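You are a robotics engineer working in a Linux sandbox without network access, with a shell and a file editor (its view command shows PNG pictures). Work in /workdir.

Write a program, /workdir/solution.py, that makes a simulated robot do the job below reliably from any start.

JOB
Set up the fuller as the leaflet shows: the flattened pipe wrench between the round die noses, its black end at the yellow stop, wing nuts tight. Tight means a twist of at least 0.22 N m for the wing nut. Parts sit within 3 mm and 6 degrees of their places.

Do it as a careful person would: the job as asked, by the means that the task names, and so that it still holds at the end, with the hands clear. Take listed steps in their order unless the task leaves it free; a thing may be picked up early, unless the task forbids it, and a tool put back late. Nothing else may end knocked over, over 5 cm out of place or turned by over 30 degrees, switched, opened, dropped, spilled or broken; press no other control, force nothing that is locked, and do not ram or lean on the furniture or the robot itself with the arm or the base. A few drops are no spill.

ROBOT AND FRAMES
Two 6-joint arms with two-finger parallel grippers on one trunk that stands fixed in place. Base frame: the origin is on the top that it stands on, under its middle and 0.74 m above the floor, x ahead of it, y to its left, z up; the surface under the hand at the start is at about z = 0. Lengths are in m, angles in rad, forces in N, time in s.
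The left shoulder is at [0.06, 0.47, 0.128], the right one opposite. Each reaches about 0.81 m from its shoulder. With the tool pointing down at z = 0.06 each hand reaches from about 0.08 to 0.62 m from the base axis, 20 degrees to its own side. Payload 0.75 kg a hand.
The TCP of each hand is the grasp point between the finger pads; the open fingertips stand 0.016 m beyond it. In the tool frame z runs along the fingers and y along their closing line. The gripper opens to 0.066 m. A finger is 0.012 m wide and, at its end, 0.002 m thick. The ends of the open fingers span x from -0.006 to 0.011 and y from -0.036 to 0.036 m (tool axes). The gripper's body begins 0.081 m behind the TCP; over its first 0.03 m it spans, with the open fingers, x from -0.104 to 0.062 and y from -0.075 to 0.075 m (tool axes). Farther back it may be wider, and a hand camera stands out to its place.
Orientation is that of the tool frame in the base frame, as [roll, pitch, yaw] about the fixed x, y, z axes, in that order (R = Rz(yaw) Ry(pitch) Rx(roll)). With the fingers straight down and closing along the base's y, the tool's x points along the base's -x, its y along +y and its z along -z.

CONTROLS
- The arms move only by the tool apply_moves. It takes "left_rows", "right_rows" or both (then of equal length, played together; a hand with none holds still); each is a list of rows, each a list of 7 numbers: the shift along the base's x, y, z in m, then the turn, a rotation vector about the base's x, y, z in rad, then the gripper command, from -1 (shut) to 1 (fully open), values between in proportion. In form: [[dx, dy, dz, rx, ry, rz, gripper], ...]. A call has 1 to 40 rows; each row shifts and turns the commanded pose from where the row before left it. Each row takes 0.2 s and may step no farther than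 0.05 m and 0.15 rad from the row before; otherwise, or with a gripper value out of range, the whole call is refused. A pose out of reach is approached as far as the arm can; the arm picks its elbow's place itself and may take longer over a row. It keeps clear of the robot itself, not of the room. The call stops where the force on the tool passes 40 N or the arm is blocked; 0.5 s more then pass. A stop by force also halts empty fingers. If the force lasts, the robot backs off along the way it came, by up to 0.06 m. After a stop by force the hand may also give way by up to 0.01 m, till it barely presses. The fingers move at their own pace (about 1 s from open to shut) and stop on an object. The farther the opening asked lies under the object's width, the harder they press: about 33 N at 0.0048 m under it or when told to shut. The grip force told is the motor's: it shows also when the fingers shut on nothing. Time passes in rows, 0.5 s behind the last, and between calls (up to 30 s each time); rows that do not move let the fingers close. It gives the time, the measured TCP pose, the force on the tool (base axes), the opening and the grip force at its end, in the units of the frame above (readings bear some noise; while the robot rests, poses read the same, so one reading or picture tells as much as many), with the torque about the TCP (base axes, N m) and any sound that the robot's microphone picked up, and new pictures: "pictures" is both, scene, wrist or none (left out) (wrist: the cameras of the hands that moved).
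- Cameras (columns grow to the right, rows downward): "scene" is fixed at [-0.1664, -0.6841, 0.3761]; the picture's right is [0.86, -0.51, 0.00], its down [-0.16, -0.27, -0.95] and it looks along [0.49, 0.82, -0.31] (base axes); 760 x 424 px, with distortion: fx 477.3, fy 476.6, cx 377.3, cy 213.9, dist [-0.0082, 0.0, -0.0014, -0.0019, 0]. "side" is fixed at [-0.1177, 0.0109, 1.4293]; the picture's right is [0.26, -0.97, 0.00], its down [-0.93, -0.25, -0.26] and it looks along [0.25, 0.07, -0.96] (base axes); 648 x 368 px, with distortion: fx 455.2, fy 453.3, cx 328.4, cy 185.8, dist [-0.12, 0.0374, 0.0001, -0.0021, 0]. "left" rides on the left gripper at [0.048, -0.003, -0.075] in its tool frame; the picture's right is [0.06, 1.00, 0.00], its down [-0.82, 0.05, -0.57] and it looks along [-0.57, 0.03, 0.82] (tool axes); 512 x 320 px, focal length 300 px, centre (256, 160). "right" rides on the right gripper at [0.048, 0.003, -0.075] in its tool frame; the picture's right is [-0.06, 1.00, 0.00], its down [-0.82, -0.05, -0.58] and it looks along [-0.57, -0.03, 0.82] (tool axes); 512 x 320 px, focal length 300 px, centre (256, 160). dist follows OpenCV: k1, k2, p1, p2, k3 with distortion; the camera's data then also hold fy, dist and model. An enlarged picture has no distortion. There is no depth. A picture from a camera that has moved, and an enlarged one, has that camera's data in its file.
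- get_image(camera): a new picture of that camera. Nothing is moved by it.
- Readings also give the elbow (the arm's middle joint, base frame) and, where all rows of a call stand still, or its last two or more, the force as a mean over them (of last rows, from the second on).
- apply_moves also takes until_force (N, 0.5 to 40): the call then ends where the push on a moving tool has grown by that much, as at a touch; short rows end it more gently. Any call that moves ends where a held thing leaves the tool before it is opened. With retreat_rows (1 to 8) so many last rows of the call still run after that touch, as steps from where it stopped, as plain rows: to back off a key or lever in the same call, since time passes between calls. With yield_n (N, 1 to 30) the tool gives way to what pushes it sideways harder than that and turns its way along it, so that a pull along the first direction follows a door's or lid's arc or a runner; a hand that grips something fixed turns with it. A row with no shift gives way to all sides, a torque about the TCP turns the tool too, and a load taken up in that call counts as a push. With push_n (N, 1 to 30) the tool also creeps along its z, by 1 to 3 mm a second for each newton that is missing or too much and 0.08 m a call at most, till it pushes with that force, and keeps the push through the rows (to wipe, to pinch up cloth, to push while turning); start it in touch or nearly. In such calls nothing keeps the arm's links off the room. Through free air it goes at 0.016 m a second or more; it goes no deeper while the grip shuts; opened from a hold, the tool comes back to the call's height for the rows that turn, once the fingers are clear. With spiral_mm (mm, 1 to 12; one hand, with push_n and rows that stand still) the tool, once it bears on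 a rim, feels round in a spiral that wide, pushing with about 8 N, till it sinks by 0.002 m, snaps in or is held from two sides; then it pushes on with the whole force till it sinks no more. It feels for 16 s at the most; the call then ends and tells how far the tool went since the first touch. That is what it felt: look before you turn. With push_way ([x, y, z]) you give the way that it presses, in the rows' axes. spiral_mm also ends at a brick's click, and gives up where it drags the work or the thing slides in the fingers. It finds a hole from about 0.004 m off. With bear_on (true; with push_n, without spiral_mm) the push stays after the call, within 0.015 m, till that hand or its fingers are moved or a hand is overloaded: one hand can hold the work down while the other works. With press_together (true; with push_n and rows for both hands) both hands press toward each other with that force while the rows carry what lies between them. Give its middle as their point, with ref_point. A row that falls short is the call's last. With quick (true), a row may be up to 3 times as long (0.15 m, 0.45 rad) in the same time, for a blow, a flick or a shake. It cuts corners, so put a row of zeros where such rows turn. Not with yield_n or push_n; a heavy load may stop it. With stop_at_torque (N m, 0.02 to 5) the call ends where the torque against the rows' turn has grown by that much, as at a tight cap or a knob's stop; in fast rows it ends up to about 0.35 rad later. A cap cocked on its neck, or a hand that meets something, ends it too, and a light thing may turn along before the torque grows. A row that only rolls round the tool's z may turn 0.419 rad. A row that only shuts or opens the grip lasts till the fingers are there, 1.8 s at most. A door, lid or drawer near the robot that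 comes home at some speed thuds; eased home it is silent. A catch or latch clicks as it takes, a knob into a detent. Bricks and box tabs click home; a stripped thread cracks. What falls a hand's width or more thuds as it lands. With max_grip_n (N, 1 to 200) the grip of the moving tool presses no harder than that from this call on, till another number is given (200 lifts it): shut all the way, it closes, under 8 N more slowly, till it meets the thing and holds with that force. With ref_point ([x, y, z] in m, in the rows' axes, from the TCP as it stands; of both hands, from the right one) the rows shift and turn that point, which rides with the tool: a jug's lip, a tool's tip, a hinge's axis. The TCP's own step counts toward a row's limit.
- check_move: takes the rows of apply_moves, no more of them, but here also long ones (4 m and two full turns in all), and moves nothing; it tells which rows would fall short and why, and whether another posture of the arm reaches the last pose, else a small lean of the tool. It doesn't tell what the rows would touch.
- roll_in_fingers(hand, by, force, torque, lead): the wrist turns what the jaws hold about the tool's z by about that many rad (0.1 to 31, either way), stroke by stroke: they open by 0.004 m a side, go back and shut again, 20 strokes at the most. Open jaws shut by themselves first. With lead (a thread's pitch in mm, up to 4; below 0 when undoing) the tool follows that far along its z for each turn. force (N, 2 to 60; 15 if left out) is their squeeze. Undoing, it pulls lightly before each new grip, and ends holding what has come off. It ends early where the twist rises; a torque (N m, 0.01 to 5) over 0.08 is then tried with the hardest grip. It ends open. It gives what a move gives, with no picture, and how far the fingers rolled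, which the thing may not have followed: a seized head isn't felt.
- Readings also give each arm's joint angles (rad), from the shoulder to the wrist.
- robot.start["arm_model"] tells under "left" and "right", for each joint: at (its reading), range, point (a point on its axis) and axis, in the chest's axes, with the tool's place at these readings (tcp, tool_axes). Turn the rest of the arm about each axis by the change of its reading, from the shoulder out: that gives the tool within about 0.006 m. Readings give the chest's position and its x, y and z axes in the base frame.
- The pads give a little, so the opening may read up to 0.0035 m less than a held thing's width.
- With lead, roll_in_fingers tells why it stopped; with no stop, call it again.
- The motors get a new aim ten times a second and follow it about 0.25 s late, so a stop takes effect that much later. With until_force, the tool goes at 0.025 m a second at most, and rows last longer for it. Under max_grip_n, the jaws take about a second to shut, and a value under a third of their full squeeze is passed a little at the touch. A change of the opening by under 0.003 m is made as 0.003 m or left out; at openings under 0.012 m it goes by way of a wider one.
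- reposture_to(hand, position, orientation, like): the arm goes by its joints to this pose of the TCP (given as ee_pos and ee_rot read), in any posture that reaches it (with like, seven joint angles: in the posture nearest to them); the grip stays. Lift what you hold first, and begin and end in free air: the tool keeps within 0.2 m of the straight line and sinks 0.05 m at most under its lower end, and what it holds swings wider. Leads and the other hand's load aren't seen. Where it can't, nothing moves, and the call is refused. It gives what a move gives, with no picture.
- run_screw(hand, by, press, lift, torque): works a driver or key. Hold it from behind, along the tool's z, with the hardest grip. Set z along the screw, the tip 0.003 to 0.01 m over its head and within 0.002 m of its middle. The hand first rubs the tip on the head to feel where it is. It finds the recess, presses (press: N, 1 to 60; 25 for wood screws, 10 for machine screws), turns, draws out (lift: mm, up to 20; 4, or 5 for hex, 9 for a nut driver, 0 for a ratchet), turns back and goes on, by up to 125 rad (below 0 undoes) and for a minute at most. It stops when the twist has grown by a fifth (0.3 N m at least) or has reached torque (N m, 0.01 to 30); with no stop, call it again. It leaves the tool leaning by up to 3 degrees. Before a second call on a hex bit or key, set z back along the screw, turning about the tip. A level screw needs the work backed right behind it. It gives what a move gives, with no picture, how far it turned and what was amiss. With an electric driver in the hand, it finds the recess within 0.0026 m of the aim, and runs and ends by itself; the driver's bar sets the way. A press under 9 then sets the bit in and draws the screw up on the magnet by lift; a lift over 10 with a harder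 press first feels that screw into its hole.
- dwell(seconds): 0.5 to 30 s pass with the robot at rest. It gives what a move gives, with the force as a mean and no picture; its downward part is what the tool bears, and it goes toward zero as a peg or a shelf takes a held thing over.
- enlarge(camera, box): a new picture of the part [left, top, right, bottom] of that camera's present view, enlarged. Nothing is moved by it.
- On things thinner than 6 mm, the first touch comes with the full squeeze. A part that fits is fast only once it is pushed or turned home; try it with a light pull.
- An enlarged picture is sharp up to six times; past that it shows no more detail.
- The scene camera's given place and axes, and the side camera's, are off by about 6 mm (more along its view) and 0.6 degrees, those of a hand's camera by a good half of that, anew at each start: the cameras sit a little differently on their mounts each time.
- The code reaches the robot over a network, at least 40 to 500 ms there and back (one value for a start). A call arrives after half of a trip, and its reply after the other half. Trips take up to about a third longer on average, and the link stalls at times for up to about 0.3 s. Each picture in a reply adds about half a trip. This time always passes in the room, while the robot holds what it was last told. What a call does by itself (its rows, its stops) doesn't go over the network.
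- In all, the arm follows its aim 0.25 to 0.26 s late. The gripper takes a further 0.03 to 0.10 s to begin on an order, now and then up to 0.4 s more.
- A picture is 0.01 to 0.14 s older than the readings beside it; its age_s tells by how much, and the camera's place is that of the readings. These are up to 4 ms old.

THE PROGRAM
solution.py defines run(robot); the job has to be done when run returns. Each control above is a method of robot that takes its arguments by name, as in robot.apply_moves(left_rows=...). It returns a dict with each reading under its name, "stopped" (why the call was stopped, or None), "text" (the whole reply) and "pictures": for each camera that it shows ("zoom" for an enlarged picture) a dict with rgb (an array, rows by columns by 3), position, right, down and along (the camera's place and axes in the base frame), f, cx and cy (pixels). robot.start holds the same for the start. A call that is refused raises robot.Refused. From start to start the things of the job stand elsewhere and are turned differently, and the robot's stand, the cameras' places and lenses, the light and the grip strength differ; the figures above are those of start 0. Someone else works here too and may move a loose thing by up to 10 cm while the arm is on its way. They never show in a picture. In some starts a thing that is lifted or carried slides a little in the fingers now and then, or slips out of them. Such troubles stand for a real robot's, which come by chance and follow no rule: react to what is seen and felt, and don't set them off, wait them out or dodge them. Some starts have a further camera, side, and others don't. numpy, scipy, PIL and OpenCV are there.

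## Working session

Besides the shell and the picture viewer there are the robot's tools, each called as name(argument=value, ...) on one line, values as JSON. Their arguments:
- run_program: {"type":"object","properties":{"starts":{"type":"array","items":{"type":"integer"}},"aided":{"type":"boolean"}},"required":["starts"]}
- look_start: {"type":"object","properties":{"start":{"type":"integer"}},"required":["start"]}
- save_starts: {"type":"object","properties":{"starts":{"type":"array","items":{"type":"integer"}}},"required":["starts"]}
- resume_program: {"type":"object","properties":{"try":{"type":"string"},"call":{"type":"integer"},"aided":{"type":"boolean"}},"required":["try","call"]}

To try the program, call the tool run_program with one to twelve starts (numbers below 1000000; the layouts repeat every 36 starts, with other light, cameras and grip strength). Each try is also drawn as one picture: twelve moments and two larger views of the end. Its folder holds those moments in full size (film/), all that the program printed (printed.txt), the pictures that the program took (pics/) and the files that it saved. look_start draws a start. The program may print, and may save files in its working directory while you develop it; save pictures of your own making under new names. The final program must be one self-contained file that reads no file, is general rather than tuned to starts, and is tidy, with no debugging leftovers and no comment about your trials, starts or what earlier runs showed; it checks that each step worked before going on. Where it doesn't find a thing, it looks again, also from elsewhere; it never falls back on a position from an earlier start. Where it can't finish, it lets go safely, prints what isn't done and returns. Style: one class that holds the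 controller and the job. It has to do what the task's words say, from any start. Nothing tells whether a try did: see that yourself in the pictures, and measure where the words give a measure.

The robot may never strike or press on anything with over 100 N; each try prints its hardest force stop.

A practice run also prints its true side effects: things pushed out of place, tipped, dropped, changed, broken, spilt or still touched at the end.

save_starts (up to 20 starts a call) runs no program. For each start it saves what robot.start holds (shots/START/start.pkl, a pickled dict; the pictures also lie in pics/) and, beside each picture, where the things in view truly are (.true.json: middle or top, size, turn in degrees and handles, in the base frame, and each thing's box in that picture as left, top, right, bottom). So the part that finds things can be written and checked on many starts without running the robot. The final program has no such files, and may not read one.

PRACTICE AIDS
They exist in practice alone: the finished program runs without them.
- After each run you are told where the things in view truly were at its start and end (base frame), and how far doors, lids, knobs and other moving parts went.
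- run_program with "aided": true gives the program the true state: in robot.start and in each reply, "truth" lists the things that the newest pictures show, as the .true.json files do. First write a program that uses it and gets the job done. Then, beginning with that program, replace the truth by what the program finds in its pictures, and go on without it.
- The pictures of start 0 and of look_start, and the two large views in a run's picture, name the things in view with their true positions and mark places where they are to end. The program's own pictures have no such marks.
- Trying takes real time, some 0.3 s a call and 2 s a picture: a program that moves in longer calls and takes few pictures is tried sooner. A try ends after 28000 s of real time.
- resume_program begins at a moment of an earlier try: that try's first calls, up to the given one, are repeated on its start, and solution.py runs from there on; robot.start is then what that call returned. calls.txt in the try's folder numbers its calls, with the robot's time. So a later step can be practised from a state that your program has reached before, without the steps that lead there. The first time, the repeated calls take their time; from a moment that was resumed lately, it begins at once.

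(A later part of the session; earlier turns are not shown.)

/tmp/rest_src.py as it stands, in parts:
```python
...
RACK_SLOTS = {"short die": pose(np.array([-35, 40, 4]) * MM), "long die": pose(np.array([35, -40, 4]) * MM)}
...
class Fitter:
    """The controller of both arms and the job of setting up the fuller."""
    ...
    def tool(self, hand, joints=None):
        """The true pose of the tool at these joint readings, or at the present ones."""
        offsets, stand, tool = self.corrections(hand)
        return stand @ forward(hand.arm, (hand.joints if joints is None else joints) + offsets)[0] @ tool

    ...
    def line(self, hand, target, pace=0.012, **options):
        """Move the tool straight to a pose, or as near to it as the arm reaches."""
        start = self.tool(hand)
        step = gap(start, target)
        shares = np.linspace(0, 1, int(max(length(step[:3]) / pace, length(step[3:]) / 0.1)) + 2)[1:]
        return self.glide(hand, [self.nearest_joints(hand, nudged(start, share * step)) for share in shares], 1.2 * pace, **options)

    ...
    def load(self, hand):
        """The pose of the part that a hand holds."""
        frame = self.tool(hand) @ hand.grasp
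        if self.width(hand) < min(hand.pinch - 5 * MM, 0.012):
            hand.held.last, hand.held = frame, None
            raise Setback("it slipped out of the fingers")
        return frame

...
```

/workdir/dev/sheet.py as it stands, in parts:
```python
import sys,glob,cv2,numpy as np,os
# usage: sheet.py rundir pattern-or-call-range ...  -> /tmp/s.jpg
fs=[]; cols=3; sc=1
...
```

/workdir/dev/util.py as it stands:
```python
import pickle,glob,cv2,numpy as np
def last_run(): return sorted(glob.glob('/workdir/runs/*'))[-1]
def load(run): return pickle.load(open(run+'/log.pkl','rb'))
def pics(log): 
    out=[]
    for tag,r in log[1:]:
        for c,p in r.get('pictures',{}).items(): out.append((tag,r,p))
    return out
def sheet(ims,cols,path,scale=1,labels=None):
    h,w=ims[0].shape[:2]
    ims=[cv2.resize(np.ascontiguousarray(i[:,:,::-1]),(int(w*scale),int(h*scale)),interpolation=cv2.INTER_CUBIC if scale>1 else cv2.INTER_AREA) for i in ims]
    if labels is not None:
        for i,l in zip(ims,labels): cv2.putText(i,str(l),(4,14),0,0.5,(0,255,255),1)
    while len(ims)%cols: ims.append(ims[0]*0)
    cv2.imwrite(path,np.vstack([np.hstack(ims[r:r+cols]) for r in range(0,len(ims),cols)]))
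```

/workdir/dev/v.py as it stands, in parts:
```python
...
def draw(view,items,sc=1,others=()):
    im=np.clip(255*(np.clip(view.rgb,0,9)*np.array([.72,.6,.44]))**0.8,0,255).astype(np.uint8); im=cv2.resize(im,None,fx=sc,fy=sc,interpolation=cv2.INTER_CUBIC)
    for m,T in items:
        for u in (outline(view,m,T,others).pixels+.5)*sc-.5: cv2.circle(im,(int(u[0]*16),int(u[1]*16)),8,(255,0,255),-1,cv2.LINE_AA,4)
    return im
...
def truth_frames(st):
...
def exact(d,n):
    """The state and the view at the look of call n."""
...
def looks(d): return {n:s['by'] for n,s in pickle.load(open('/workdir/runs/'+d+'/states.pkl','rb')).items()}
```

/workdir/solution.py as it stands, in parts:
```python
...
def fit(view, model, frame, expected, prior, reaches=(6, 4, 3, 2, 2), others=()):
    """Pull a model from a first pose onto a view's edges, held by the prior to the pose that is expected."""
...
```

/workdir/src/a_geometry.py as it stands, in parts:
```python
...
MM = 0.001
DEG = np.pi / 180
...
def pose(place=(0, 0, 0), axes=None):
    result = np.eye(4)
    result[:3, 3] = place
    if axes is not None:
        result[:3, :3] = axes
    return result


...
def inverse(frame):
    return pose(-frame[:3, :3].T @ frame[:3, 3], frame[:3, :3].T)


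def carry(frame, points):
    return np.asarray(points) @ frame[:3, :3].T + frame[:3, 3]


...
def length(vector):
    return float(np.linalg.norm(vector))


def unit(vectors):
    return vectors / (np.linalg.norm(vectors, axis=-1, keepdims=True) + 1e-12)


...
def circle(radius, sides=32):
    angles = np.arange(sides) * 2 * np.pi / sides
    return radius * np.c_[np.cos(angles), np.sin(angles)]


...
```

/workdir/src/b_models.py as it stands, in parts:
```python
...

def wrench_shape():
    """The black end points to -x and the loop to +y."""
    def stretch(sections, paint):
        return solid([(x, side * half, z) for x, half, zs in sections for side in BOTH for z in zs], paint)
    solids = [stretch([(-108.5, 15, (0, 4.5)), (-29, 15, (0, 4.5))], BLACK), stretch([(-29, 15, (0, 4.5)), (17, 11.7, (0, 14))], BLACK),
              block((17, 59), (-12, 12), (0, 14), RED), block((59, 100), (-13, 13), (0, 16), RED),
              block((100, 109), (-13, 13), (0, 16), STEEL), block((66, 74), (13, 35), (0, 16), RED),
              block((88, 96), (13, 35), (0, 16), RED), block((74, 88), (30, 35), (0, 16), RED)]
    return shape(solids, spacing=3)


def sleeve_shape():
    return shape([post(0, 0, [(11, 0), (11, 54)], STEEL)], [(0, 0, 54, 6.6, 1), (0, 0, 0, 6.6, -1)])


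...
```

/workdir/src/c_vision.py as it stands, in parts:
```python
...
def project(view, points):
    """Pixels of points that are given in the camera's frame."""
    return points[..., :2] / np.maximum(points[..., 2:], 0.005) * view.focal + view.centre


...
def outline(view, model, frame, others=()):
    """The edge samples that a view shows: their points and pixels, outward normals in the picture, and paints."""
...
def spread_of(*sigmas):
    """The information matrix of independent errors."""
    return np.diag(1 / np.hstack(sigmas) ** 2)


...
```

View /workdir/shots/8/pics/000_side.png

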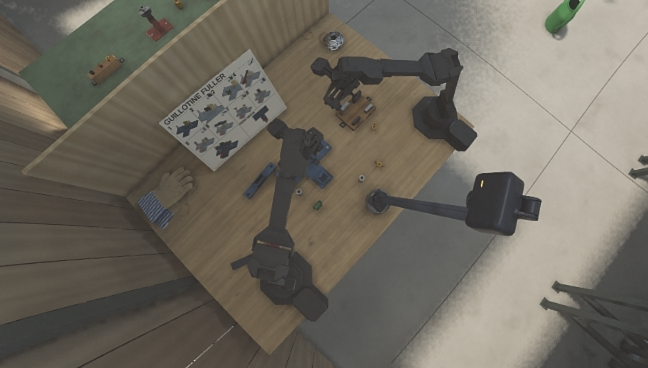

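```bash
cd /workdir && cat > dev/layouts.py <<'EOF'
exec(open('/workdir/dev/v.py').read())
import json
NM={'guide':'guide','stock rest':'rest','wrench':'wrench','sleeve':'sleeve','wing nut':'nut','short die':'short','long die':'long'}
def truth_of(s):
    T={}
    for f in glob.glob(f'/workdir/shots/{s}/pics/*.true.json'):
        d=json.load(open(f)); d=d if isinstance(d,list) else d.get('things',d.get('truth'))
        for t in d: T[(t['name'],round(t['centre'][0],2),round(t['centre'][1],2))]=t
    return truth_frames({'truth':list(T.values())})
def layout(s,F=None):
    st=pickle.load(open(f'/workdir/shots/{s}/start.pkl','rb')); F=Fitter(Record(start=st)); TR=truth_of(s); used=set()
    for p in F.parts:
        for i,(n,T) in enumerate(TR):
            if n==NM[p.name] and i not in used: p.frame=T; used.add(i); break
    D=dict(TR)
    if 'short' not in D and 'long' in D: D['short']=pose(D['long'][:3,3]+[-.07,.08,0]); D['rack']=pose(D['long'][:3,3]*[1,1,0]+[-.035,.04,0])
    if 'rack' not in D: return None
    F.rack.frame=D['rack']; F.base.frame=pose(D['short'][:3,3]*[1,1,0]+[.031,.28,0]); F.leaflet.frame=D.get('leaflet')
    for p in F.parts:
        if p.name in RACK_SLOTS: p.frame=F.rack.frame@RACK_SLOTS[p.name]; p.floor=0.004
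    F.trace=F.snap=lambda *a:None
    return F
if __name__=='__main__':
  for s in range(36):
    F=layout(s)
    if F is None: print(s,'no rack'); continue
    out=[]
    for p in F.parts:
        if p.frame is None: out.append(p.name+' unseen'); continue
        c=carry(p.frame,[0.025*(p.name=='wrench'),0,0]); side=np.sign(c[1]); d=c[:2]-(.06,.47*side); r=length(d); w=np.degrees(np.arctan2(-side*d[1],d[0]))
        yaw=np.degrees(np.arctan2(p.frame[1,0],p.frame[0,0])-np.arctan2(d[1],d[0]))
        if r<0.215 or w>74: out.append('%s r%.0f w%.0f%s'%(p.name,r*1e3,w,' rel%.0f'%((yaw+180)%360-180) if p.name in('wrench','guide') else ''))
    print(s,'B',(F.base.frame[:2,3]*1e3).round().astype(int).tolist(),'; '.join(out))
EOF
python3 dev/layouts.py
```

```text
0 B [331, 130] sleeve r407 w85; wing nut r383 w76; wing nut r223 w83
1 B [281, -20] wrench r170 w78 rel-107; sleeve r175 w-12; wing nut r182 w83
2 B [331, -70] sleeve r152 w64; wing nut r135 w5
3 B [281, -20] stock rest r447 w77; wrench r253 w86 rel17; sleeve r177 w133; wing nut r198 w79
4 B [331, 30] wrench r377 w86 rel86; wing nut r376 w77
5 B [281, -20] stock rest r250 w89; wing nut r203 w66; wing nut r150 w52
6 B [331, -20] sleeve r429 w83
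7 B [331, -70] stock rest r444 w80; wrench r193 w50 rel-150; sleeve r386 w77; wing nut r169 w53
8 B [331, 80] wrench r135 w1 rel-111; sleeve r452 w83; wing nut r346 w83
9 B [331, -20] sleeve r154 w-1; guide r382 w77 rel54; wing nut r319 w77; wing nut r186 w72
10 B [281, 80] stock rest r340 w83; wing nut r283 w83; wing nut r199 w68
11 B [331, 30] wrench r159 w33 rel-91; sleeve r185 w65; wing nut r353 w79
12 B [331, -70] wrench r315 w79 rel108; sleeve r349 w89; wing nut r210 w84; wing nut r153 w45
13 B [331, -20] sleeve r141 w57; guide r426 w79 rel90; wing nut r233 w81; wing nut r194 w30
14 B [331, 80] sleeve r407 w82; sleeve r257 w84; wing nut r325 w78
15 B [331, 80] wrench r205 w-3 rel-163; wing nut r402 w80
16 B [281, 30] sleeve r370 w78; guide r192 w81 rel158; wing nut r234 w88
17 B [331, 130] guide r268 w83 rel-62; wing nut r427 w87; wing nut r346 w78
18 B [281, -20] stock rest r355 w98; wrench r157 w64 rel-119; sleeve r164 w115; wing nut r227 w75; wing nut r175 w61
19 B [331, 30] guide r427 w78 rel-142
20 B [331, 30] wrench r196 w15 rel179; wing nut r289 w79; wing nut r202 w46
21 B [281, -20] wrench r192 w48 rel85; sleeve r300 w75; sleeve r168 w-3; guide r344 w91 rel-170; wing nut r244 w87; wing nut r194 w68
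22 B [331, 30] stock rest r456 w83; wing nut r307 w76
23 B [281, 80] sleeve r375 w76; guide r315 w92 rel-94; wing nut r399 w87; wing nut r306 w88
24 B [331, 30] stock rest r475 w80; sleeve r273 w80; wing nut r159 w45
25 B [331, 30] sleeve r130 w-0; wing nut r274 w84; wing nut r180 w64
26 B [331, 30] sleeve r149 w68; wing nut r209 w76
27 B [281, -20] wrench r164 w64 rel75; sleeve r260 w75; sleeve r450 w74; wing nut r231 w88; wing nut r136 w80
28 B [331, 30] wrench r162 w29 rel-119; wing nut r163 w71
29 B [331, 30] guide r384 w78 rel71; wing nut r292 w78; wing nut r188 w66
30 B [281, 80] guide r232 w115 rel-165; wing nut r314 w91
31 B [331, 30] stock rest r419 w77; wrench r199 w53 rel75; sleeve r225 w85
32 B [331, 30] wing nut r141 w60
33 B [331, 30] sleeve r390 w75; sleeve r163 w84
34 B [331, 30] stock rest r457 w76; wrench r200 w14 rel-147; sleeve r390 w81
35 B [331, 30] sleeve r244 w82; guide r180 w49 rel0; wing nut r156 w60
```

```bash
cd /workdir && cat > /tmp/a.py <<'EOF'
exec(open('/workdir/dev/v.py').read())
np.set_printoptions(linewidth=220,suppress=True,precision=2)
src=open('/workdir/src/b_models.py').read(); ws=src[src.index('def wrench_shape'):src.index('def sleeve_shape')]
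M={}
for t in (4.5,6,7,8):
    exec(ws.replace('4.5',str(t))); M[t]=wrench_shape()
ims=[]
for d in ('024_start46','024_start38','024_start48','024_start61','024_start36'):
  for n,by in looks(d).items():
    F,v=exact(d,n); hand=v.hand; w=F.parts[2]
    T=F.tool(hand)@hand.grasp if hand.held is w else w.frame
    if T is None: continue
    others=F.others(w); line=outline(v,M[7],T,others); tail=line.weights[line.points[:,0]<-0.04].sum()
    if tail<40 or length(v.frame[:3,3]-T[:3,3])>0.2: continue
    pr=spread_of([3*MM]*3,[3*DEG]*3); f={t:fit(v,m,T,T,pr,(6,4,3,2,2),others) for t,m in M.items()}
    el=np.degrees(np.arcsin(unit(v.frame[:3,3]-carry(T,[-.08,0,0]))[2]))
    print(d[-2:],n,by,'el %.0f'%el,np.array([x.support for x in f.values()]),'dx',np.array([(inverse(T)@x.frame)[0,3]*1e3 for x in f.values()]))
    if el<50: ims.append(draw(v,[(M[7],f[7].frame)],1,others))
if ims: sheet(ims[:6],3,'/tmp/s.jpg')
print(len(ims))
EOF
python3 /tmp/a.py
```

```text
46 189 pick el 55 [0.28 0.29 0.29 0.29] dx [0.5  0.62 0.66 0.73]
46 191 pick el 45 [0.51 0.51 0.51 0.52] dx [-0.4  -0.33 -0.3  -0.25]
46 213 insert el 51 [0.46 0.45 0.45 0.44] dx [-0.25 -0.61 -0.55 -0.47]
46 248 insert el 50 [0.34 0.32 0.31 0.3 ] dx [-0.79 -0.81 -0.78 -0.73]
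46 257 pick el 30 [0.39 0.4  0.42 0.43] dx [-0.7  -0.62 -0.54 -0.47]
46 287 insert el 49 [0.4  0.36 0.36 0.26] dx [-0.56 -0.41 -0.26  0.  ]
46 304 measure el 69 [0.06 0.07 0.07 0.07] dx [ 0.07 -0.27 -0.06  0.18]
46 307 measure el 69 [0.09 0.08 0.07 0.06] dx [0.34 0.41 0.6  0.13]
46 512 measure el 66 [0.36 0.38 0.39 0.39] dx [-0.13  0.28  0.44  0.51]
46 519 insert el 75 [0.42 0.41 0.39 0.4 ] dx [-0.81 -0.67 -0.58 -0.45]
38 116 pick el 48 [0.28 0.34 0.34 0.34] dx [-0.71 -1.22 -1.14 -1.08]
38 118 pick el 38 [0.73 0.72 0.71 0.7 ] dx [-0.8  -0.81 -0.8  -0.77]
38 143 insert el 47 [0.56 0.57 0.57 0.57] dx [-0.33 -0.28 -0.23 -0.18]
38 178 insert el 49 [0.44 0.43 0.41 0.42] dx [-0.79 -0.73 -0.71 -0.69]
38 208 insert el 65 [0.4  0.33 0.35 0.37] dx [-0.05  0.08 -0.3  -0.17]
38 323 measure el 75 [0.42 0.41 0.4  0.4 ] dx [-0.73 -0.55 -0.41 -0.24]
38 328 measure el 74 [0.4  0.4  0.38 0.37] dx [-0.42 -0.43 -0.3  -0.12]
38 338 insert el 74 [0.48 0.47 0.45 0.44] dx [-0.53 -0.34 -0.2  -0.05]
48 96 pick el 33 [0.77 0.76 0.75 0.74] dx [-1.34 -1.39 -1.39 -1.36]
48 120 insert el 41 [0.57 0.55 0.54 0.54] dx [-0.12 -0.33 -0.21 -0.13]
48 155 insert el 50 [0.44 0.41 0.4  0.37] dx [0.11 0.19 0.22 0.18]
48 215 measure el 66 [0.15 0.15 0.15 0.14] dx [-0.36  0.05  0.32  0.56]
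48 220 measure el 64 [0.1  0.1  0.13 0.12] dx [ 0.04  0.16 -0.41 -0.26]
48 383 measure el 68 [0.34 0.33 0.32 0.29] dx [-0.26 -0.37 -0.26 -0.05]
61 179 insert el 50 [0.41 0.42 0.43 0.43] dx [0.92 1.08 1.15 1.24]
61 215 insert el 48 [0.39 0.39 0.33 0.35] dx [0.7  0.84 1.23 1.34]
61 230 measure el 71 [0.13 0.12 0.12 0.12] dx [-0.28 -0.18  0.08  0.18]
61 235 measure el 70 [0.13 0.13 0.13 0.13] dx [-0.1   0.21  0.37  0.46]
36 112 pick el 55 [0.74 0.73 0.74 0.73] dx [-2.07 -1.99 -1.93 -1.86]
36 114 pick el 45 [0.7  0.69 0.69 0.68] dx [-0.41 -0.35 -0.33 -0.26]
36 139 insert el 50 [0.51 0.51 0.5  0.49] dx [-0.38 -0.28 -0.21 -0.13]
36 175 insert el 50 [0.46 0.43 0.41 0.39] dx [-0.16 -0.12 -0.1  -0.05]
36 218 insert el 27 [0.52 0.46 0.42 0.38] dx [-0.99 -1.02 -0.99 -0.99]
36 235 measure el 70 [0.1  0.1  0.09 0.09] dx [-0.06  0.17 -0.12  0.02]
36 239 measure el 69 [0.09 0.09 0.09 0.09] dx [-0.03  0.35  0.55  0.64]
36 502 watch_nut el 52 [0.41 0.38 0.37 0.37] dx [-1.49 -0.49 -0.72 -0.18]
17
```

```bash
cd /workdir && cat > /tmp/a.py <<'EOF'
exec(open('/workdir/dev/v.py').read())
src=open('/workdir/src/b_models.py').read(); ws=src[src.index('def wrench_shape'):src.index('def sleeve_shape')]
ims=[]
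for d,n in (('024_start36',218),('024_start48',96),('024_start48',155),('024_start46',257)):
    F,v=exact(d,n); w=F.parts[2]; others=F.others(w); pr=spread_of([3*MM]*3,[3*DEG]*3); T=fit(v,w.model,w.frame,w.frame,pr,(6,4,3,2,2),others).frame
    c=project(v,carry(inverse(v.frame)@T,[-.06,0,0])).astype(int); x0,y0=np.clip(c[0]-80,0,352),np.clip(c[1]-55,0,210)
    raw=np.clip((cv2.resize(v.raw[y0:y0+110,x0:x0+160].astype(np.float32),None,fx=4,fy=4,interpolation=cv2.INTER_CUBIC)-40)*2.5,0,255).astype(np.uint8); im=raw.copy()
    for u in (outline(v,w.model,T,others).pixels+.5-(x0,y0))*4-.5: cv2.circle(im,(int(u[0]),int(u[1])),1,(255,0,255),-1)
    ims+=[im]
sheet(ims,2,'/tmp/s.jpg')
EOF
python3 /tmp/a.py
```

```text
(no output)
```

View /tmp/s.jpg

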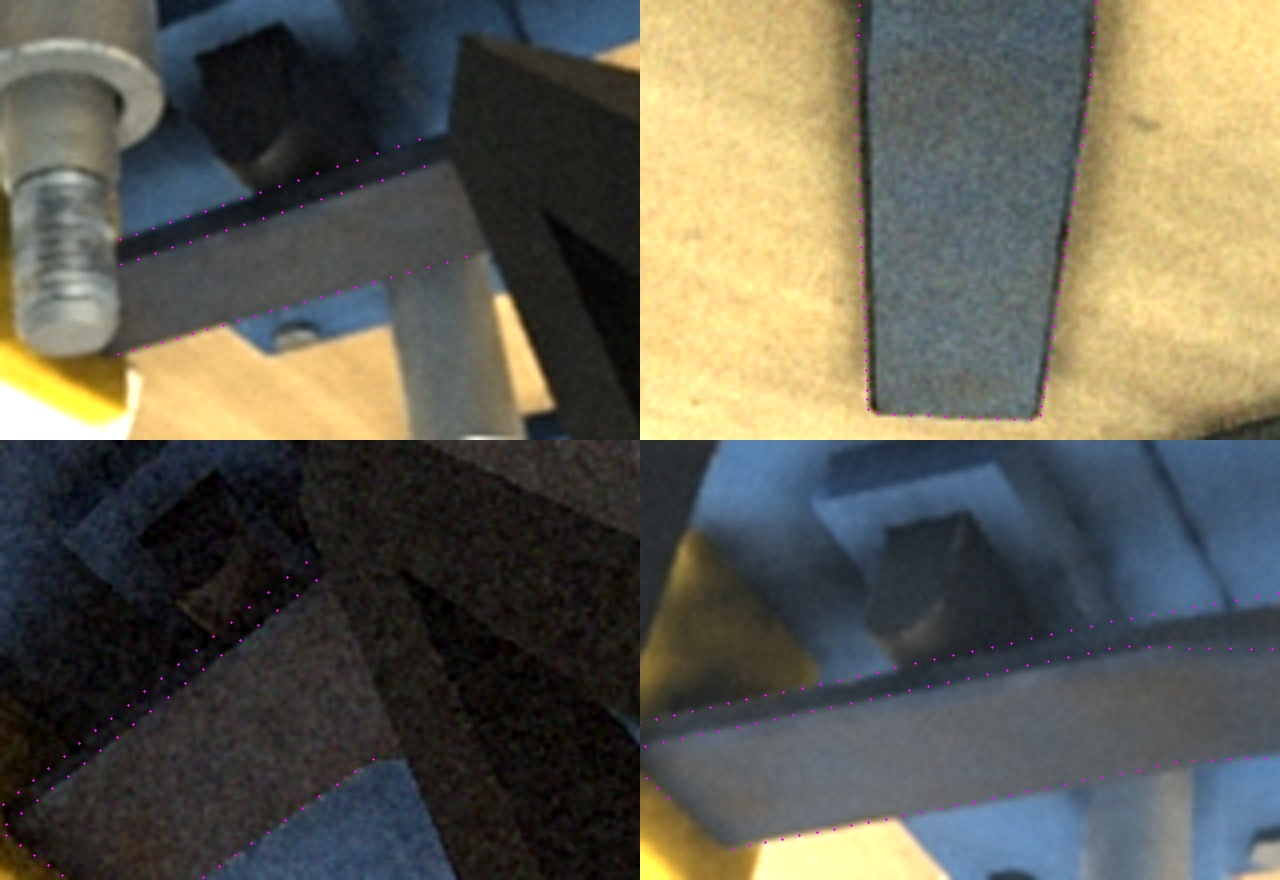

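```bash
cd /workdir && wc -l src/*.py dev/*.py && cat src/a_geometry.py src/e_parts.py src/f_core.py
```

```text
   194 src/a_geometry.py
    93 src/b_models.py
   264 src/c_vision.py
   102 src/d_arm.py
    55 src/e_parts.py
   113 src/f_core.py
   188 src/g_find.py
   140 src/h_move.py
   120 src/i_plan.py
   323 src/j_handle.py
     4 src/z_run.py
    20 dev/basefit.py
     8 dev/build.py
    87 dev/calib.py
     7 dev/calls.py
    20 dev/e1.py
    20 dev/e2.py
    22 dev/e3.py
    35 dev/e4.py
    35 dev/e5.py
    24 dev/e6.py
    34 dev/exp_base.py
    49 dev/fing.py
    60 dev/hooks.py
    23 dev/kin.py
    33 dev/layouts.py
    41 dev/models0.py
    28 dev/replay.py
    13 dev/sheet.py
    12 dev/slips.py
    28 dev/t_anchor.py
    13 dev/t_cmd.py
    41 dev/t_col.py
    16 dev/t_find.py
    12 dev/t_find2.py
    17 dev/t_fric.py
    37 dev/t_keep.py
    36 dev/t_plan.py
    15 dev/util.py
    67 dev/v.py
    23 dev/x_id.py
    31 dev/x_keep.py
     9 dev/x_keep2.py
    27 dev/x_nut1.py
    25 dev/x_nut2.py
    36 dev/x_nut3.py
    16 dev/x_nut4.py
    19 dev/x_nut5.py
    24 dev/x_wr.py
  2659 total
import itertools
from collections import Counter
from contextlib import suppress
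from types import SimpleNamespace as Record

import cv2
import numpy as np
from scipy.spatial import ConvexHull, cKDTree
from scipy.spatial.transform import Rotation

MM = 0.001
DEG = np.pi / 180
X, Y, Z = np.eye(3)


# ---------------------------------------------------------------- poses (4 x 4 matrices)

def turn(vector):
    return cv2.Rodrigues(np.asarray(vector, float))[0]


def turn_vector(matrix):
    return Rotation.from_matrix(matrix).as_rotvec()


def pose(place=(0, 0, 0), axes=None):
    result = np.eye(4)
    result[:3, 3] = place
    if axes is not None:
        result[:3, :3] = axes
    return result


def spun(vector):
    return pose(axes=turn(vector))


def inverse(frame):
    return pose(-frame[:3, :3].T @ frame[:3, 3], frame[:3, :3].T)


def carry(frame, points):
    return np.asarray(points) @ frame[:3, :3].T + frame[:3, 3]


def nudged(frame, step):
    """The frame shifted by step[:3] and turned about its own origin by step[3:]."""
    step = np.r_[step, np.zeros(6 - len(step))]
    return pose(frame[:3, 3] + step[:3], turn(step[3:]) @ frame[:3, :3])


def gap(start, end):
    """The step that nudges start onto end."""
    return np.r_[end[:3, 3] - start[:3, 3], turn_vector(end[:3, :3] @ start[:3, :3].T)]


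def raised(frame, height):
    return nudged(frame, Z * height)


def backed(frame, distance):
    return frame @ pose(-Z * distance)


def heading(frame):
    """The frame stood upright, with its x keeping its compass direction."""
    return pose(frame[:3, 3], turn(Z * np.arctan2(frame[1, 0], frame[0, 0])))


def skew(vector):
    return np.cross(np.eye(3), vector)


def length(vector):
    return float(np.linalg.norm(vector))


def unit(vectors):
    return vectors / (np.linalg.norm(vectors, axis=-1, keepdims=True) + 1e-12)


# ---------------------------------------------------------------- shapes built of convex solids

def solid(points_mm, paint):
    points = np.asarray(points_mm, float) * MM
    hull = ConvexHull(points)
    _, first, face_of = np.unique(hull.equations.round(6) + 0.0, axis=0, return_index=True, return_inverse=True)
    return Record(points=points, hull=hull, planes=hull.equations[first], face_of=face_of.ravel(), paint=paint)


def block(xs, ys, zs, paint):
    return solid(list(itertools.product(xs, ys, zs)), paint)


def circle(radius, sides=32):
    angles = np.arange(sides) * 2 * np.pi / sides
    return radius * np.c_[np.cos(angles), np.sin(angles)]


def post(x, y, rings, paint, sides=32):
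    """An upright round solid through rings of (radius, height)."""
    return solid([(x + u, y + v, z) for radius, z in rings for u, v in circle(radius, sides)], paint)


def collar(x, inner, outer, zs, paint):
    """Four walls round a rectangular opening; inner and outer are half sizes."""
    walls = [block((x + s * inner[0], x + s * outer[0]), (-outer[1], outer[1]), zs, paint) for s in (1, -1)]
    return walls + [block((x - inner[0], x + inner[0]), (s * inner[1], s * outer[1]), zs, paint) for s in (1, -1)]


def depth_in(piece, points):
    return -(points @ piece.planes[:, :3].T + piece.planes[:, 3]).max(axis=1)


def covered(solids, points):
    return np.any([depth_in(piece, points) > 0 for piece in solids] + [np.zeros(len(points), bool)], axis=0)


def edge_samples(piece, others, spacing):
    """Rows of point, direction and the two face normals, along those edges of a solid that show."""
    rows = []
    for facet, corners in enumerate(piece.hull.simplices):
        for corner, neighbour in enumerate(piece.hull.neighbors[facet]):
            one, two = piece.face_of[facet], piece.face_of[neighbour]
            if one < two:
                a, b = piece.points[np.delete(corners, corner)]
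                count = int(length(b - a) / spacing + 0.4321) or 1
                for share in (np.arange(count) + 0.5) / count:
                    rows.append(np.r_[a + share * (b - a), unit(b - a), piece.planes[one, :3], piece.planes[two, :3]])
    rows = np.array(rows)
    points, normals, hair = rows[:, :3], (rows[:, 6:9], rows[:, 9:]), 0.03 * MM
    alike = [other for other in others if other.paint == piece.paint]
    shows = np.zeros(len(rows), bool)
    for normal, other in (normals, normals[::-1]):
        outward = unit(other - normal * (other * normal).sum(axis=1, keepdims=True))
        bare = ~covered(others, points + hair * (normal - 3 * outward))
        flush = covered(alike, points + hair * (3 * outward - normal)) & ~covered(others, points + hair * (3 * outward + normal))
        shows |= bare & ~flush
    return rows[shows]


def face_samples(piece, others, spacing):
    """Rows of point and normal, spread evenly over the bare faces of a solid."""
    corners = piece.points[piece.hull.simplices]
    areas = np.linalg.norm(np.cross(corners[:, 1] - corners[:, 0], corners[:, 2] - corners[:, 0]), axis=1) / 2
    count = int(areas.sum() / spacing ** 2) + 4
    facets = np.searchsorted(np.cumsum(areas), (np.arange(count) + 0.5) / count * areas.sum())
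    u, v = np.sqrt(np.arange(1, count + 1) * 0.7548777 % 1), np.arange(1, count + 1) * 0.5698403 % 1
    points = np.einsum("nk,nkd->nd", np.c_[1 - u, u * (1 - v), u * v], corners[facets])
    normals = piece.hull.equations[facets, :3]
    return np.c_[points, normals][~covered(others, points + 0.03 * MM * normals)]


def shape(solids, bores=(), spacing=2.0):
    """A thing's model. Bores are the mouths of round holes: (x, y, z, radius, 1 if facing up or else -1)."""
    spacing *= MM
    edges, faces = [], []
    for piece in solids:
        others = [other for other in solids if other is not piece]
        edges.append(np.insert(edge_samples(piece, others, spacing), 12, piece.paint, axis=1))
        faces.append(np.insert(face_samples(piece, others, 1.5 * spacing), 6, piece.paint, axis=1))
    faces, ring = np.vstack(faces), np.c_[circle(1, 24), np.zeros(24)]
    for x, y, z, radius, facing in bores:
        centre = np.array([x, y, z]) * MM
        edges.append(np.c_[centre + radius * MM * ring, np.cross(Z, ring), np.tile(facing * Z, (24, 1)), -ring, np.full(24, solids[0].paint)])
        faces = faces[np.linalg.norm(faces[:, :3] - centre, axis=1) > radius * MM]
    edges = np.vstack(edges)
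    corners = np.vstack([piece.points for piece in solids])
    skin = np.vstack([edges[:, :3], faces[:, :3]])
    skin = skin[np.unique((skin / (1.5 * spacing)).round(), axis=0, return_index=True)[1]]
    return Record(solids=solids, edges=edges, smooth=(edges[:, 6:9] * edges[:, 9:12]).sum(axis=1) > 0.9, faces=faces, skin=skin,
                  corners=corners[ConvexHull(corners).vertices], middle=faces[:, :3].mean(axis=0), spacing=spacing)


def lowest(model, frame):
    return carry(frame, model.corners)[:, 2].min()


def distance_to(solids, points):
    """About how far each point is from the nearest of the solids; below zero inside."""
    return -np.max([depth_in(piece, points) for piece in solids], axis=0)


def hidden(solids, points, eye):
    """Which points have one of the solids between them and the eye."""
    result = np.zeros(len(points), bool)
    for piece in solids:
        near = points @ piece.planes[:, :3].T + piece.planes[:, 3] + 0.05 * MM
        far = piece.planes[:, :3] @ eye + piece.planes[:, 3] + 0.05 * MM
        share = near / np.where(near == far, 1e-12, near - far)
        enter = np.where(near > 0, np.where(far > 0, 2, share), 0).max(axis=1)
        leave = np.where((near <= 0) & (far > 0), share, 1).min(axis=1)
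        result |= enter < leave
    return result


# ---------------------------------------------------------------- the parts: how they may lie, are held, and are to end

def stance(model, down):
    """The model on the table, with one of its directions pointing down."""
    frame = pose(axes=Rotation.align_vectors([-Z], [unit(np.array(down, float))])[0].as_matrix())
    return raised(frame, -lowest(model, frame))


def grasps_of(model, pinches, flips):
    """The poses of the tool, in a part's frame, at which it can pinch the part without touching it elsewhere."""
    grasps, skin = [], np.insert(model.skin + Z, 3, 1, axis=1)
    for (point, line, width, cost, fitting), flip, tilt in itertools.product(pinches, flips, np.arange(-170, 181, 10) * DEG):
        along = turn(line * tilt) @ -Z
        axes = np.c_[np.cross(flip * line, along), flip * line, along]
        frame = pose(np.array(point) * MM + Z * 3 * MM * abs(np.sin(tilt)) - axes @ PAD, axes)
        if clearance(raised(frame, 1), (width + 8) * MM, skin) > 2 * MM:
            grasps.append(Record(frame=frame, width=width * MM, cost=cost, fitting=fitting))
    return grasps


def kind_of(model, paint, downs=(-Z,), turns=1, pinches=(), goals=(), entry=0):
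    """Downs: the sides that it can lie on. Turns: how many turns about z leave it alike. Pinches: the pads' middle, their closing
    line, the width between them, and a cost for carrying and one for fitting it so. Goals: its poses on the base. Entry: how far it
    has to be lowered into them."""
    painted = model.faces[model.faces[:, 6] == paint]
    return Record(model=model, paint=paint, key=painted[:, :3].mean(axis=0), area=len(painted) * (1.5 * model.spacing) ** 2 / 4,
                  stances=[stance(model, down) for down in downs], turns=turns, entry=entry * MM,
                  alike=[spun(Z * 2 * np.pi * index / turns) for index in range(turns)],
                  grasps=grasps_of(model, pinches, BOTH[:1 + turns % 2]),
                  goals=[pose(np.array(goal[:3]) * MM, turn(Z * sum(goal[3:]) * DEG)) for goal in goals])


def all_kinds():
    """The kinds of parts, in the leaflet's order."""
    nut_pinches = [((0, 0, 7), turn(Z * yaw * DEG) @ Y, 20.4, abs(yaw) / 30, 0) for yaw in (0, 18, -18, 36, -36)] + [((0, 0, 14), X, 44, 1, 2)]
    wrench_pinches = [((21.5, 0, 7), Y, 24, 0.5, 0), ((33, 0, 7), Y, 24, 0, 0), ((50.5, 0, 7), Y, 24, 3, 1)]
    kinds = {
        "short die": kind_of(die_shape(34, True), BLACK, (-Z, X, Y), 2, [((0, 0, 21), Y, 44, 0, 0), ((0, 0, 21), X, 14, 0.5, 6)], [(0, 0, 12)], 12.2),
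        "stock rest": kind_of(rest_shape(), GREEN, (-Z, (1, 0, 0.16), (0, 1, -0.19), Z), 2, [((0, 0, 31), Y, 42, 0, 0), ((0, 0, 27), X, 14, 0, 6)],
                              [(FRONT_POCKET_X, 0, 12)], 12.2),
        "wrench": kind_of(wrench_shape(), RED, (-Z, Z, -Y), 1, wrench_pinches, [(-62.5, 0, 46, 180)], 14.7),
        "sleeve": kind_of(sleeve_shape(), STEEL, (-Z, X), 24, [((0, 0, 40), Y, 22, 0, 0)], [(0, side * STUD_Y, 12) for side in BOTH], 80.3),
        "guide": kind_of(guide_shape(), BLUE, (-Z, Z, X), 2, [((0, 0, 19), Y, 55.6, 0, 0), ((0, 0, 19), X, 25.6, 0, 2.5)], [(0, 0, 66)], 26.3),
        "wing nut": kind_of(nut_shape(), BRASS, (-Z, (0, 12.3, 8), Z), 2, nut_pinches, [(0, side * STUD_Y, 87) for side in BOTH], 5.8),
        "long die": kind_of(die_shape(64, False), BLACK, (X, Y, Z), 2, [((0, 0, 53), Y, 44, 0, 0), ((0, 0, 53), X, 14, 0.5, 4)], [(0, 0, 50.5)], 41.5)}
    kinds["sleeve"].alike += [pose(Z * 54 * MM, turn(Y * np.pi)) @ alike for alike in kinds["sleeve"].alike]
    return kinds


RACK_SLOTS = {"short die": pose(np.array([-35, 40, 4]) * MM), "long die": pose(np.array([35, -40, 4]) * MM)}
# The tool's pose on a wing nut that it turns; the nut's height when it is down on the guide; its thread's pitch.
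NUT_GRIP = pose(np.array([2.5, 0, 19]) * MM, DOWN)
NUT_SEAT, PITCH = 78 * MM, 1.5 * MM


# The spread of an arm's unknown errors: lasting joint offsets, passing ones, the tool's mounting, the arm's stand.
ARM_ERRORS = np.r_[np.array([0.7, 0.3, 0.3, 2.2, 1.6, 3.0, 0.05, 0.05, 0.07, 0.12, 0.2, 0.15]) * DEG,
                   [1 * MM] * 3, [0.15 * DEG] * 3, [1.5 * MM] * 3, [0.25 * DEG] * 3]
ALL_ERRORS = np.r_[ARM_ERRORS, ARM_ERRORS, 0.03, 0.03, 8 * DEG]
STICTION = np.array([5, 8, 6, 2, 1, 5]) * 1e-3
CONVINCING, FAINT = 0.42, 0.3
RELAY_COST = 4
BEARING = 7.5
# The twist (N m) that the wing nuts get beyond the wrist's own friction.
TIGHTENING = 0.5
# The places over which the left hand, and mirrored the right one, looks all round.
OUTLOOKS = [(0.272, 0.258, 0.28), (0.34, 0.12, 0.25), (0.2, 0.2, 0.2), (0.34, 0.42, 0.22)]


class Setback(Exception):
    """A step did not work out and has to be tried anew."""


class Fitter:
    """The controller of both arms and the job of setting up the fuller."""

    def __init__(self, robot):
        self.robot, self.now = robot, robot.start
        self.hands = [self.new_hand("left", 1, 0), self.new_hand("right", -1, 24)]
        self.errors, self.doubt = np.zeros(len(ALL_ERRORS)), np.diag(ALL_ERRORS ** 2)
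        self.kinds = all_kinds()
        self.base = Record(model=base_shape(), frame=None, leeway=3)
        self.rack = Record(model=rack_shape(), frame=None, leeway=2)
        self.leaflet = Record(model=leaflet_shape(), frame=None, leeway=0.5)
        self.parts = [Record(name=name, kind=kind, model=kind.model, frame=None, leeway=1, floor=0.0, last=None, goal=None, seat=None, tight=False)
                      for name, kind in self.kinds.items() for _ in kind.goals]
        self.mishaps = Counter()
        self.trunk = Record(model=robot_shape(), frame=np.eye(4), leeway=0.4)
        self.things = [self.trunk, self.base, self.rack, self.leaflet] + self.parts

    # ------------------------------------------------------------ where the hands truly are

    def new_hand(self, name, side, first):
        hand = Record(name=name, side=side, arm=arm_of(self.now["arm_model"][name], self.now["chest position"]),
                      slots=np.arange(first, first + 24), slack=np.zeros(6), opening=OPEN, held=None, grasp=None, table=None)
        hand.mount = inverse(self.reading(hand)) @ camera_of(self.now["pictures"][name])
        hand.joints = backward(hand.arm, self.reading(hand))
        return hand

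    def reading(self, hand):
        return pose(self.now[hand.name + "_ee_pos"], Rotation.from_euler("xyz", self.now[hand.name + "_ee_rot"]).as_matrix())

    def corrections(self, hand):
        """The joint offsets, the stand's displacement and the tool's, as learnt from the pictures of the base."""
        lasting, passing, tool, stand = self.errors[hand.slots].reshape(4, 6)
        shoulder = pose(hand.arm.points[1])
        return lasting + passing, nudged(shoulder, stand) @ inverse(shoulder), nudged(np.eye(4), tool)

    def tool(self, hand, joints=None):
        """The true pose of the tool at these joint readings, or at the present ones."""
        offsets, stand, tool = self.corrections(hand)
        return stand @ forward(hand.arm, (hand.joints if joints is None else joints) + offsets)[0] @ tool

    def joints_for(self, hand, frame):
        offsets, stand, tool = self.corrections(hand)
        return backward(hand.arm, inverse(stand) @ frame @ inverse(tool)) - offsets

    def forget(self, hand, amount):
        """Let the passing offsets fade, as they do when the arm moves or its load changes."""
        keep = np.ones(len(self.errors))
        keep[hand.slots[6:12]] = np.exp(-amount)
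        self.errors *= keep
        self.doubt = self.doubt * np.outer(keep, keep) + np.diag((1 - keep ** 2) * ALL_ERRORS ** 2)

    def sway(self, view, point):
        """How each error would seem to move a thing at this point in the view."""
        hand = view.hand
        tool, axes, points = forward(hand.arm, view.joints + self.corrections(hand)[0])
        joints, turned = twists(axes, points, point), tool[:3, :3]
        result = np.zeros((6, len(self.errors)))
        result[:, hand.slots] = -np.c_[joints, joints, np.r_[turned, 0 * turned], twists(turned.T, tool[:3, 3], point),
                                       np.eye(6, 3), twists(np.eye(3), hand.arm.points[1], point)]
        return result

    def anchor(self, view, others=(), reach=30, least=0.24):
        """Fit the base in a view, up to reach px from where it is expected, and learn the arm's errors from it."""
        base = self.base
        if outline(view, base.model, base.frame, others).weights.sum() < 15:
            return False
        sway = self.sway(view, base.frame[:3, 3])
        sway[[0, 1, 5], [-3, -2, -1]] = 1
        expected = sway @ self.doubt @ sway.T + np.diag(np.r_[[0.1 * MM] * 3, [0.03 * DEG] * 3] ** 2)
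        prior = np.linalg.inv(expected)
        found = fit(view, base.model, base.frame, base.frame, prior, (5, 3, 2, 2), others)
        starts = [base.frame] + [frame for _, frame in slide(view, base.model, base.frame, reach, others, reach // 15)]
        for start in starts:
            other = fit(view, base.model, start, base.frame, prior, (14, 10, 7, 5, 3, 2, 2), others)
            found = other if other.support > found.support + 0.02 else found
        view.support = found.support  # dev
        if found.support < least:
            return False
        gain = self.doubt @ sway.T @ prior
        change = gain @ gap(base.frame, found.frame)
        self.errors += change
        self.doubt -= gain @ (expected - np.linalg.inv(prior + found.seen)) @ gain.T
        base.frame = nudged(base.frame, [change[-3], change[-2], 0, 0, 0, change[-1]])
        for part in self.parts:
            if part.seat is not None:
                part.frame = base.frame @ part.seat
        view.frame = self.tool(view.hand, view.joints) @ view.hand.mount
        return True

    def view(self, hand, picture, joints, width):
        view = make_view(picture, self.tool(hand, joints) @ hand.mount, hand.mount, width, hand.table)
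        view.hand, view.joints = hand, joints
        return view
```

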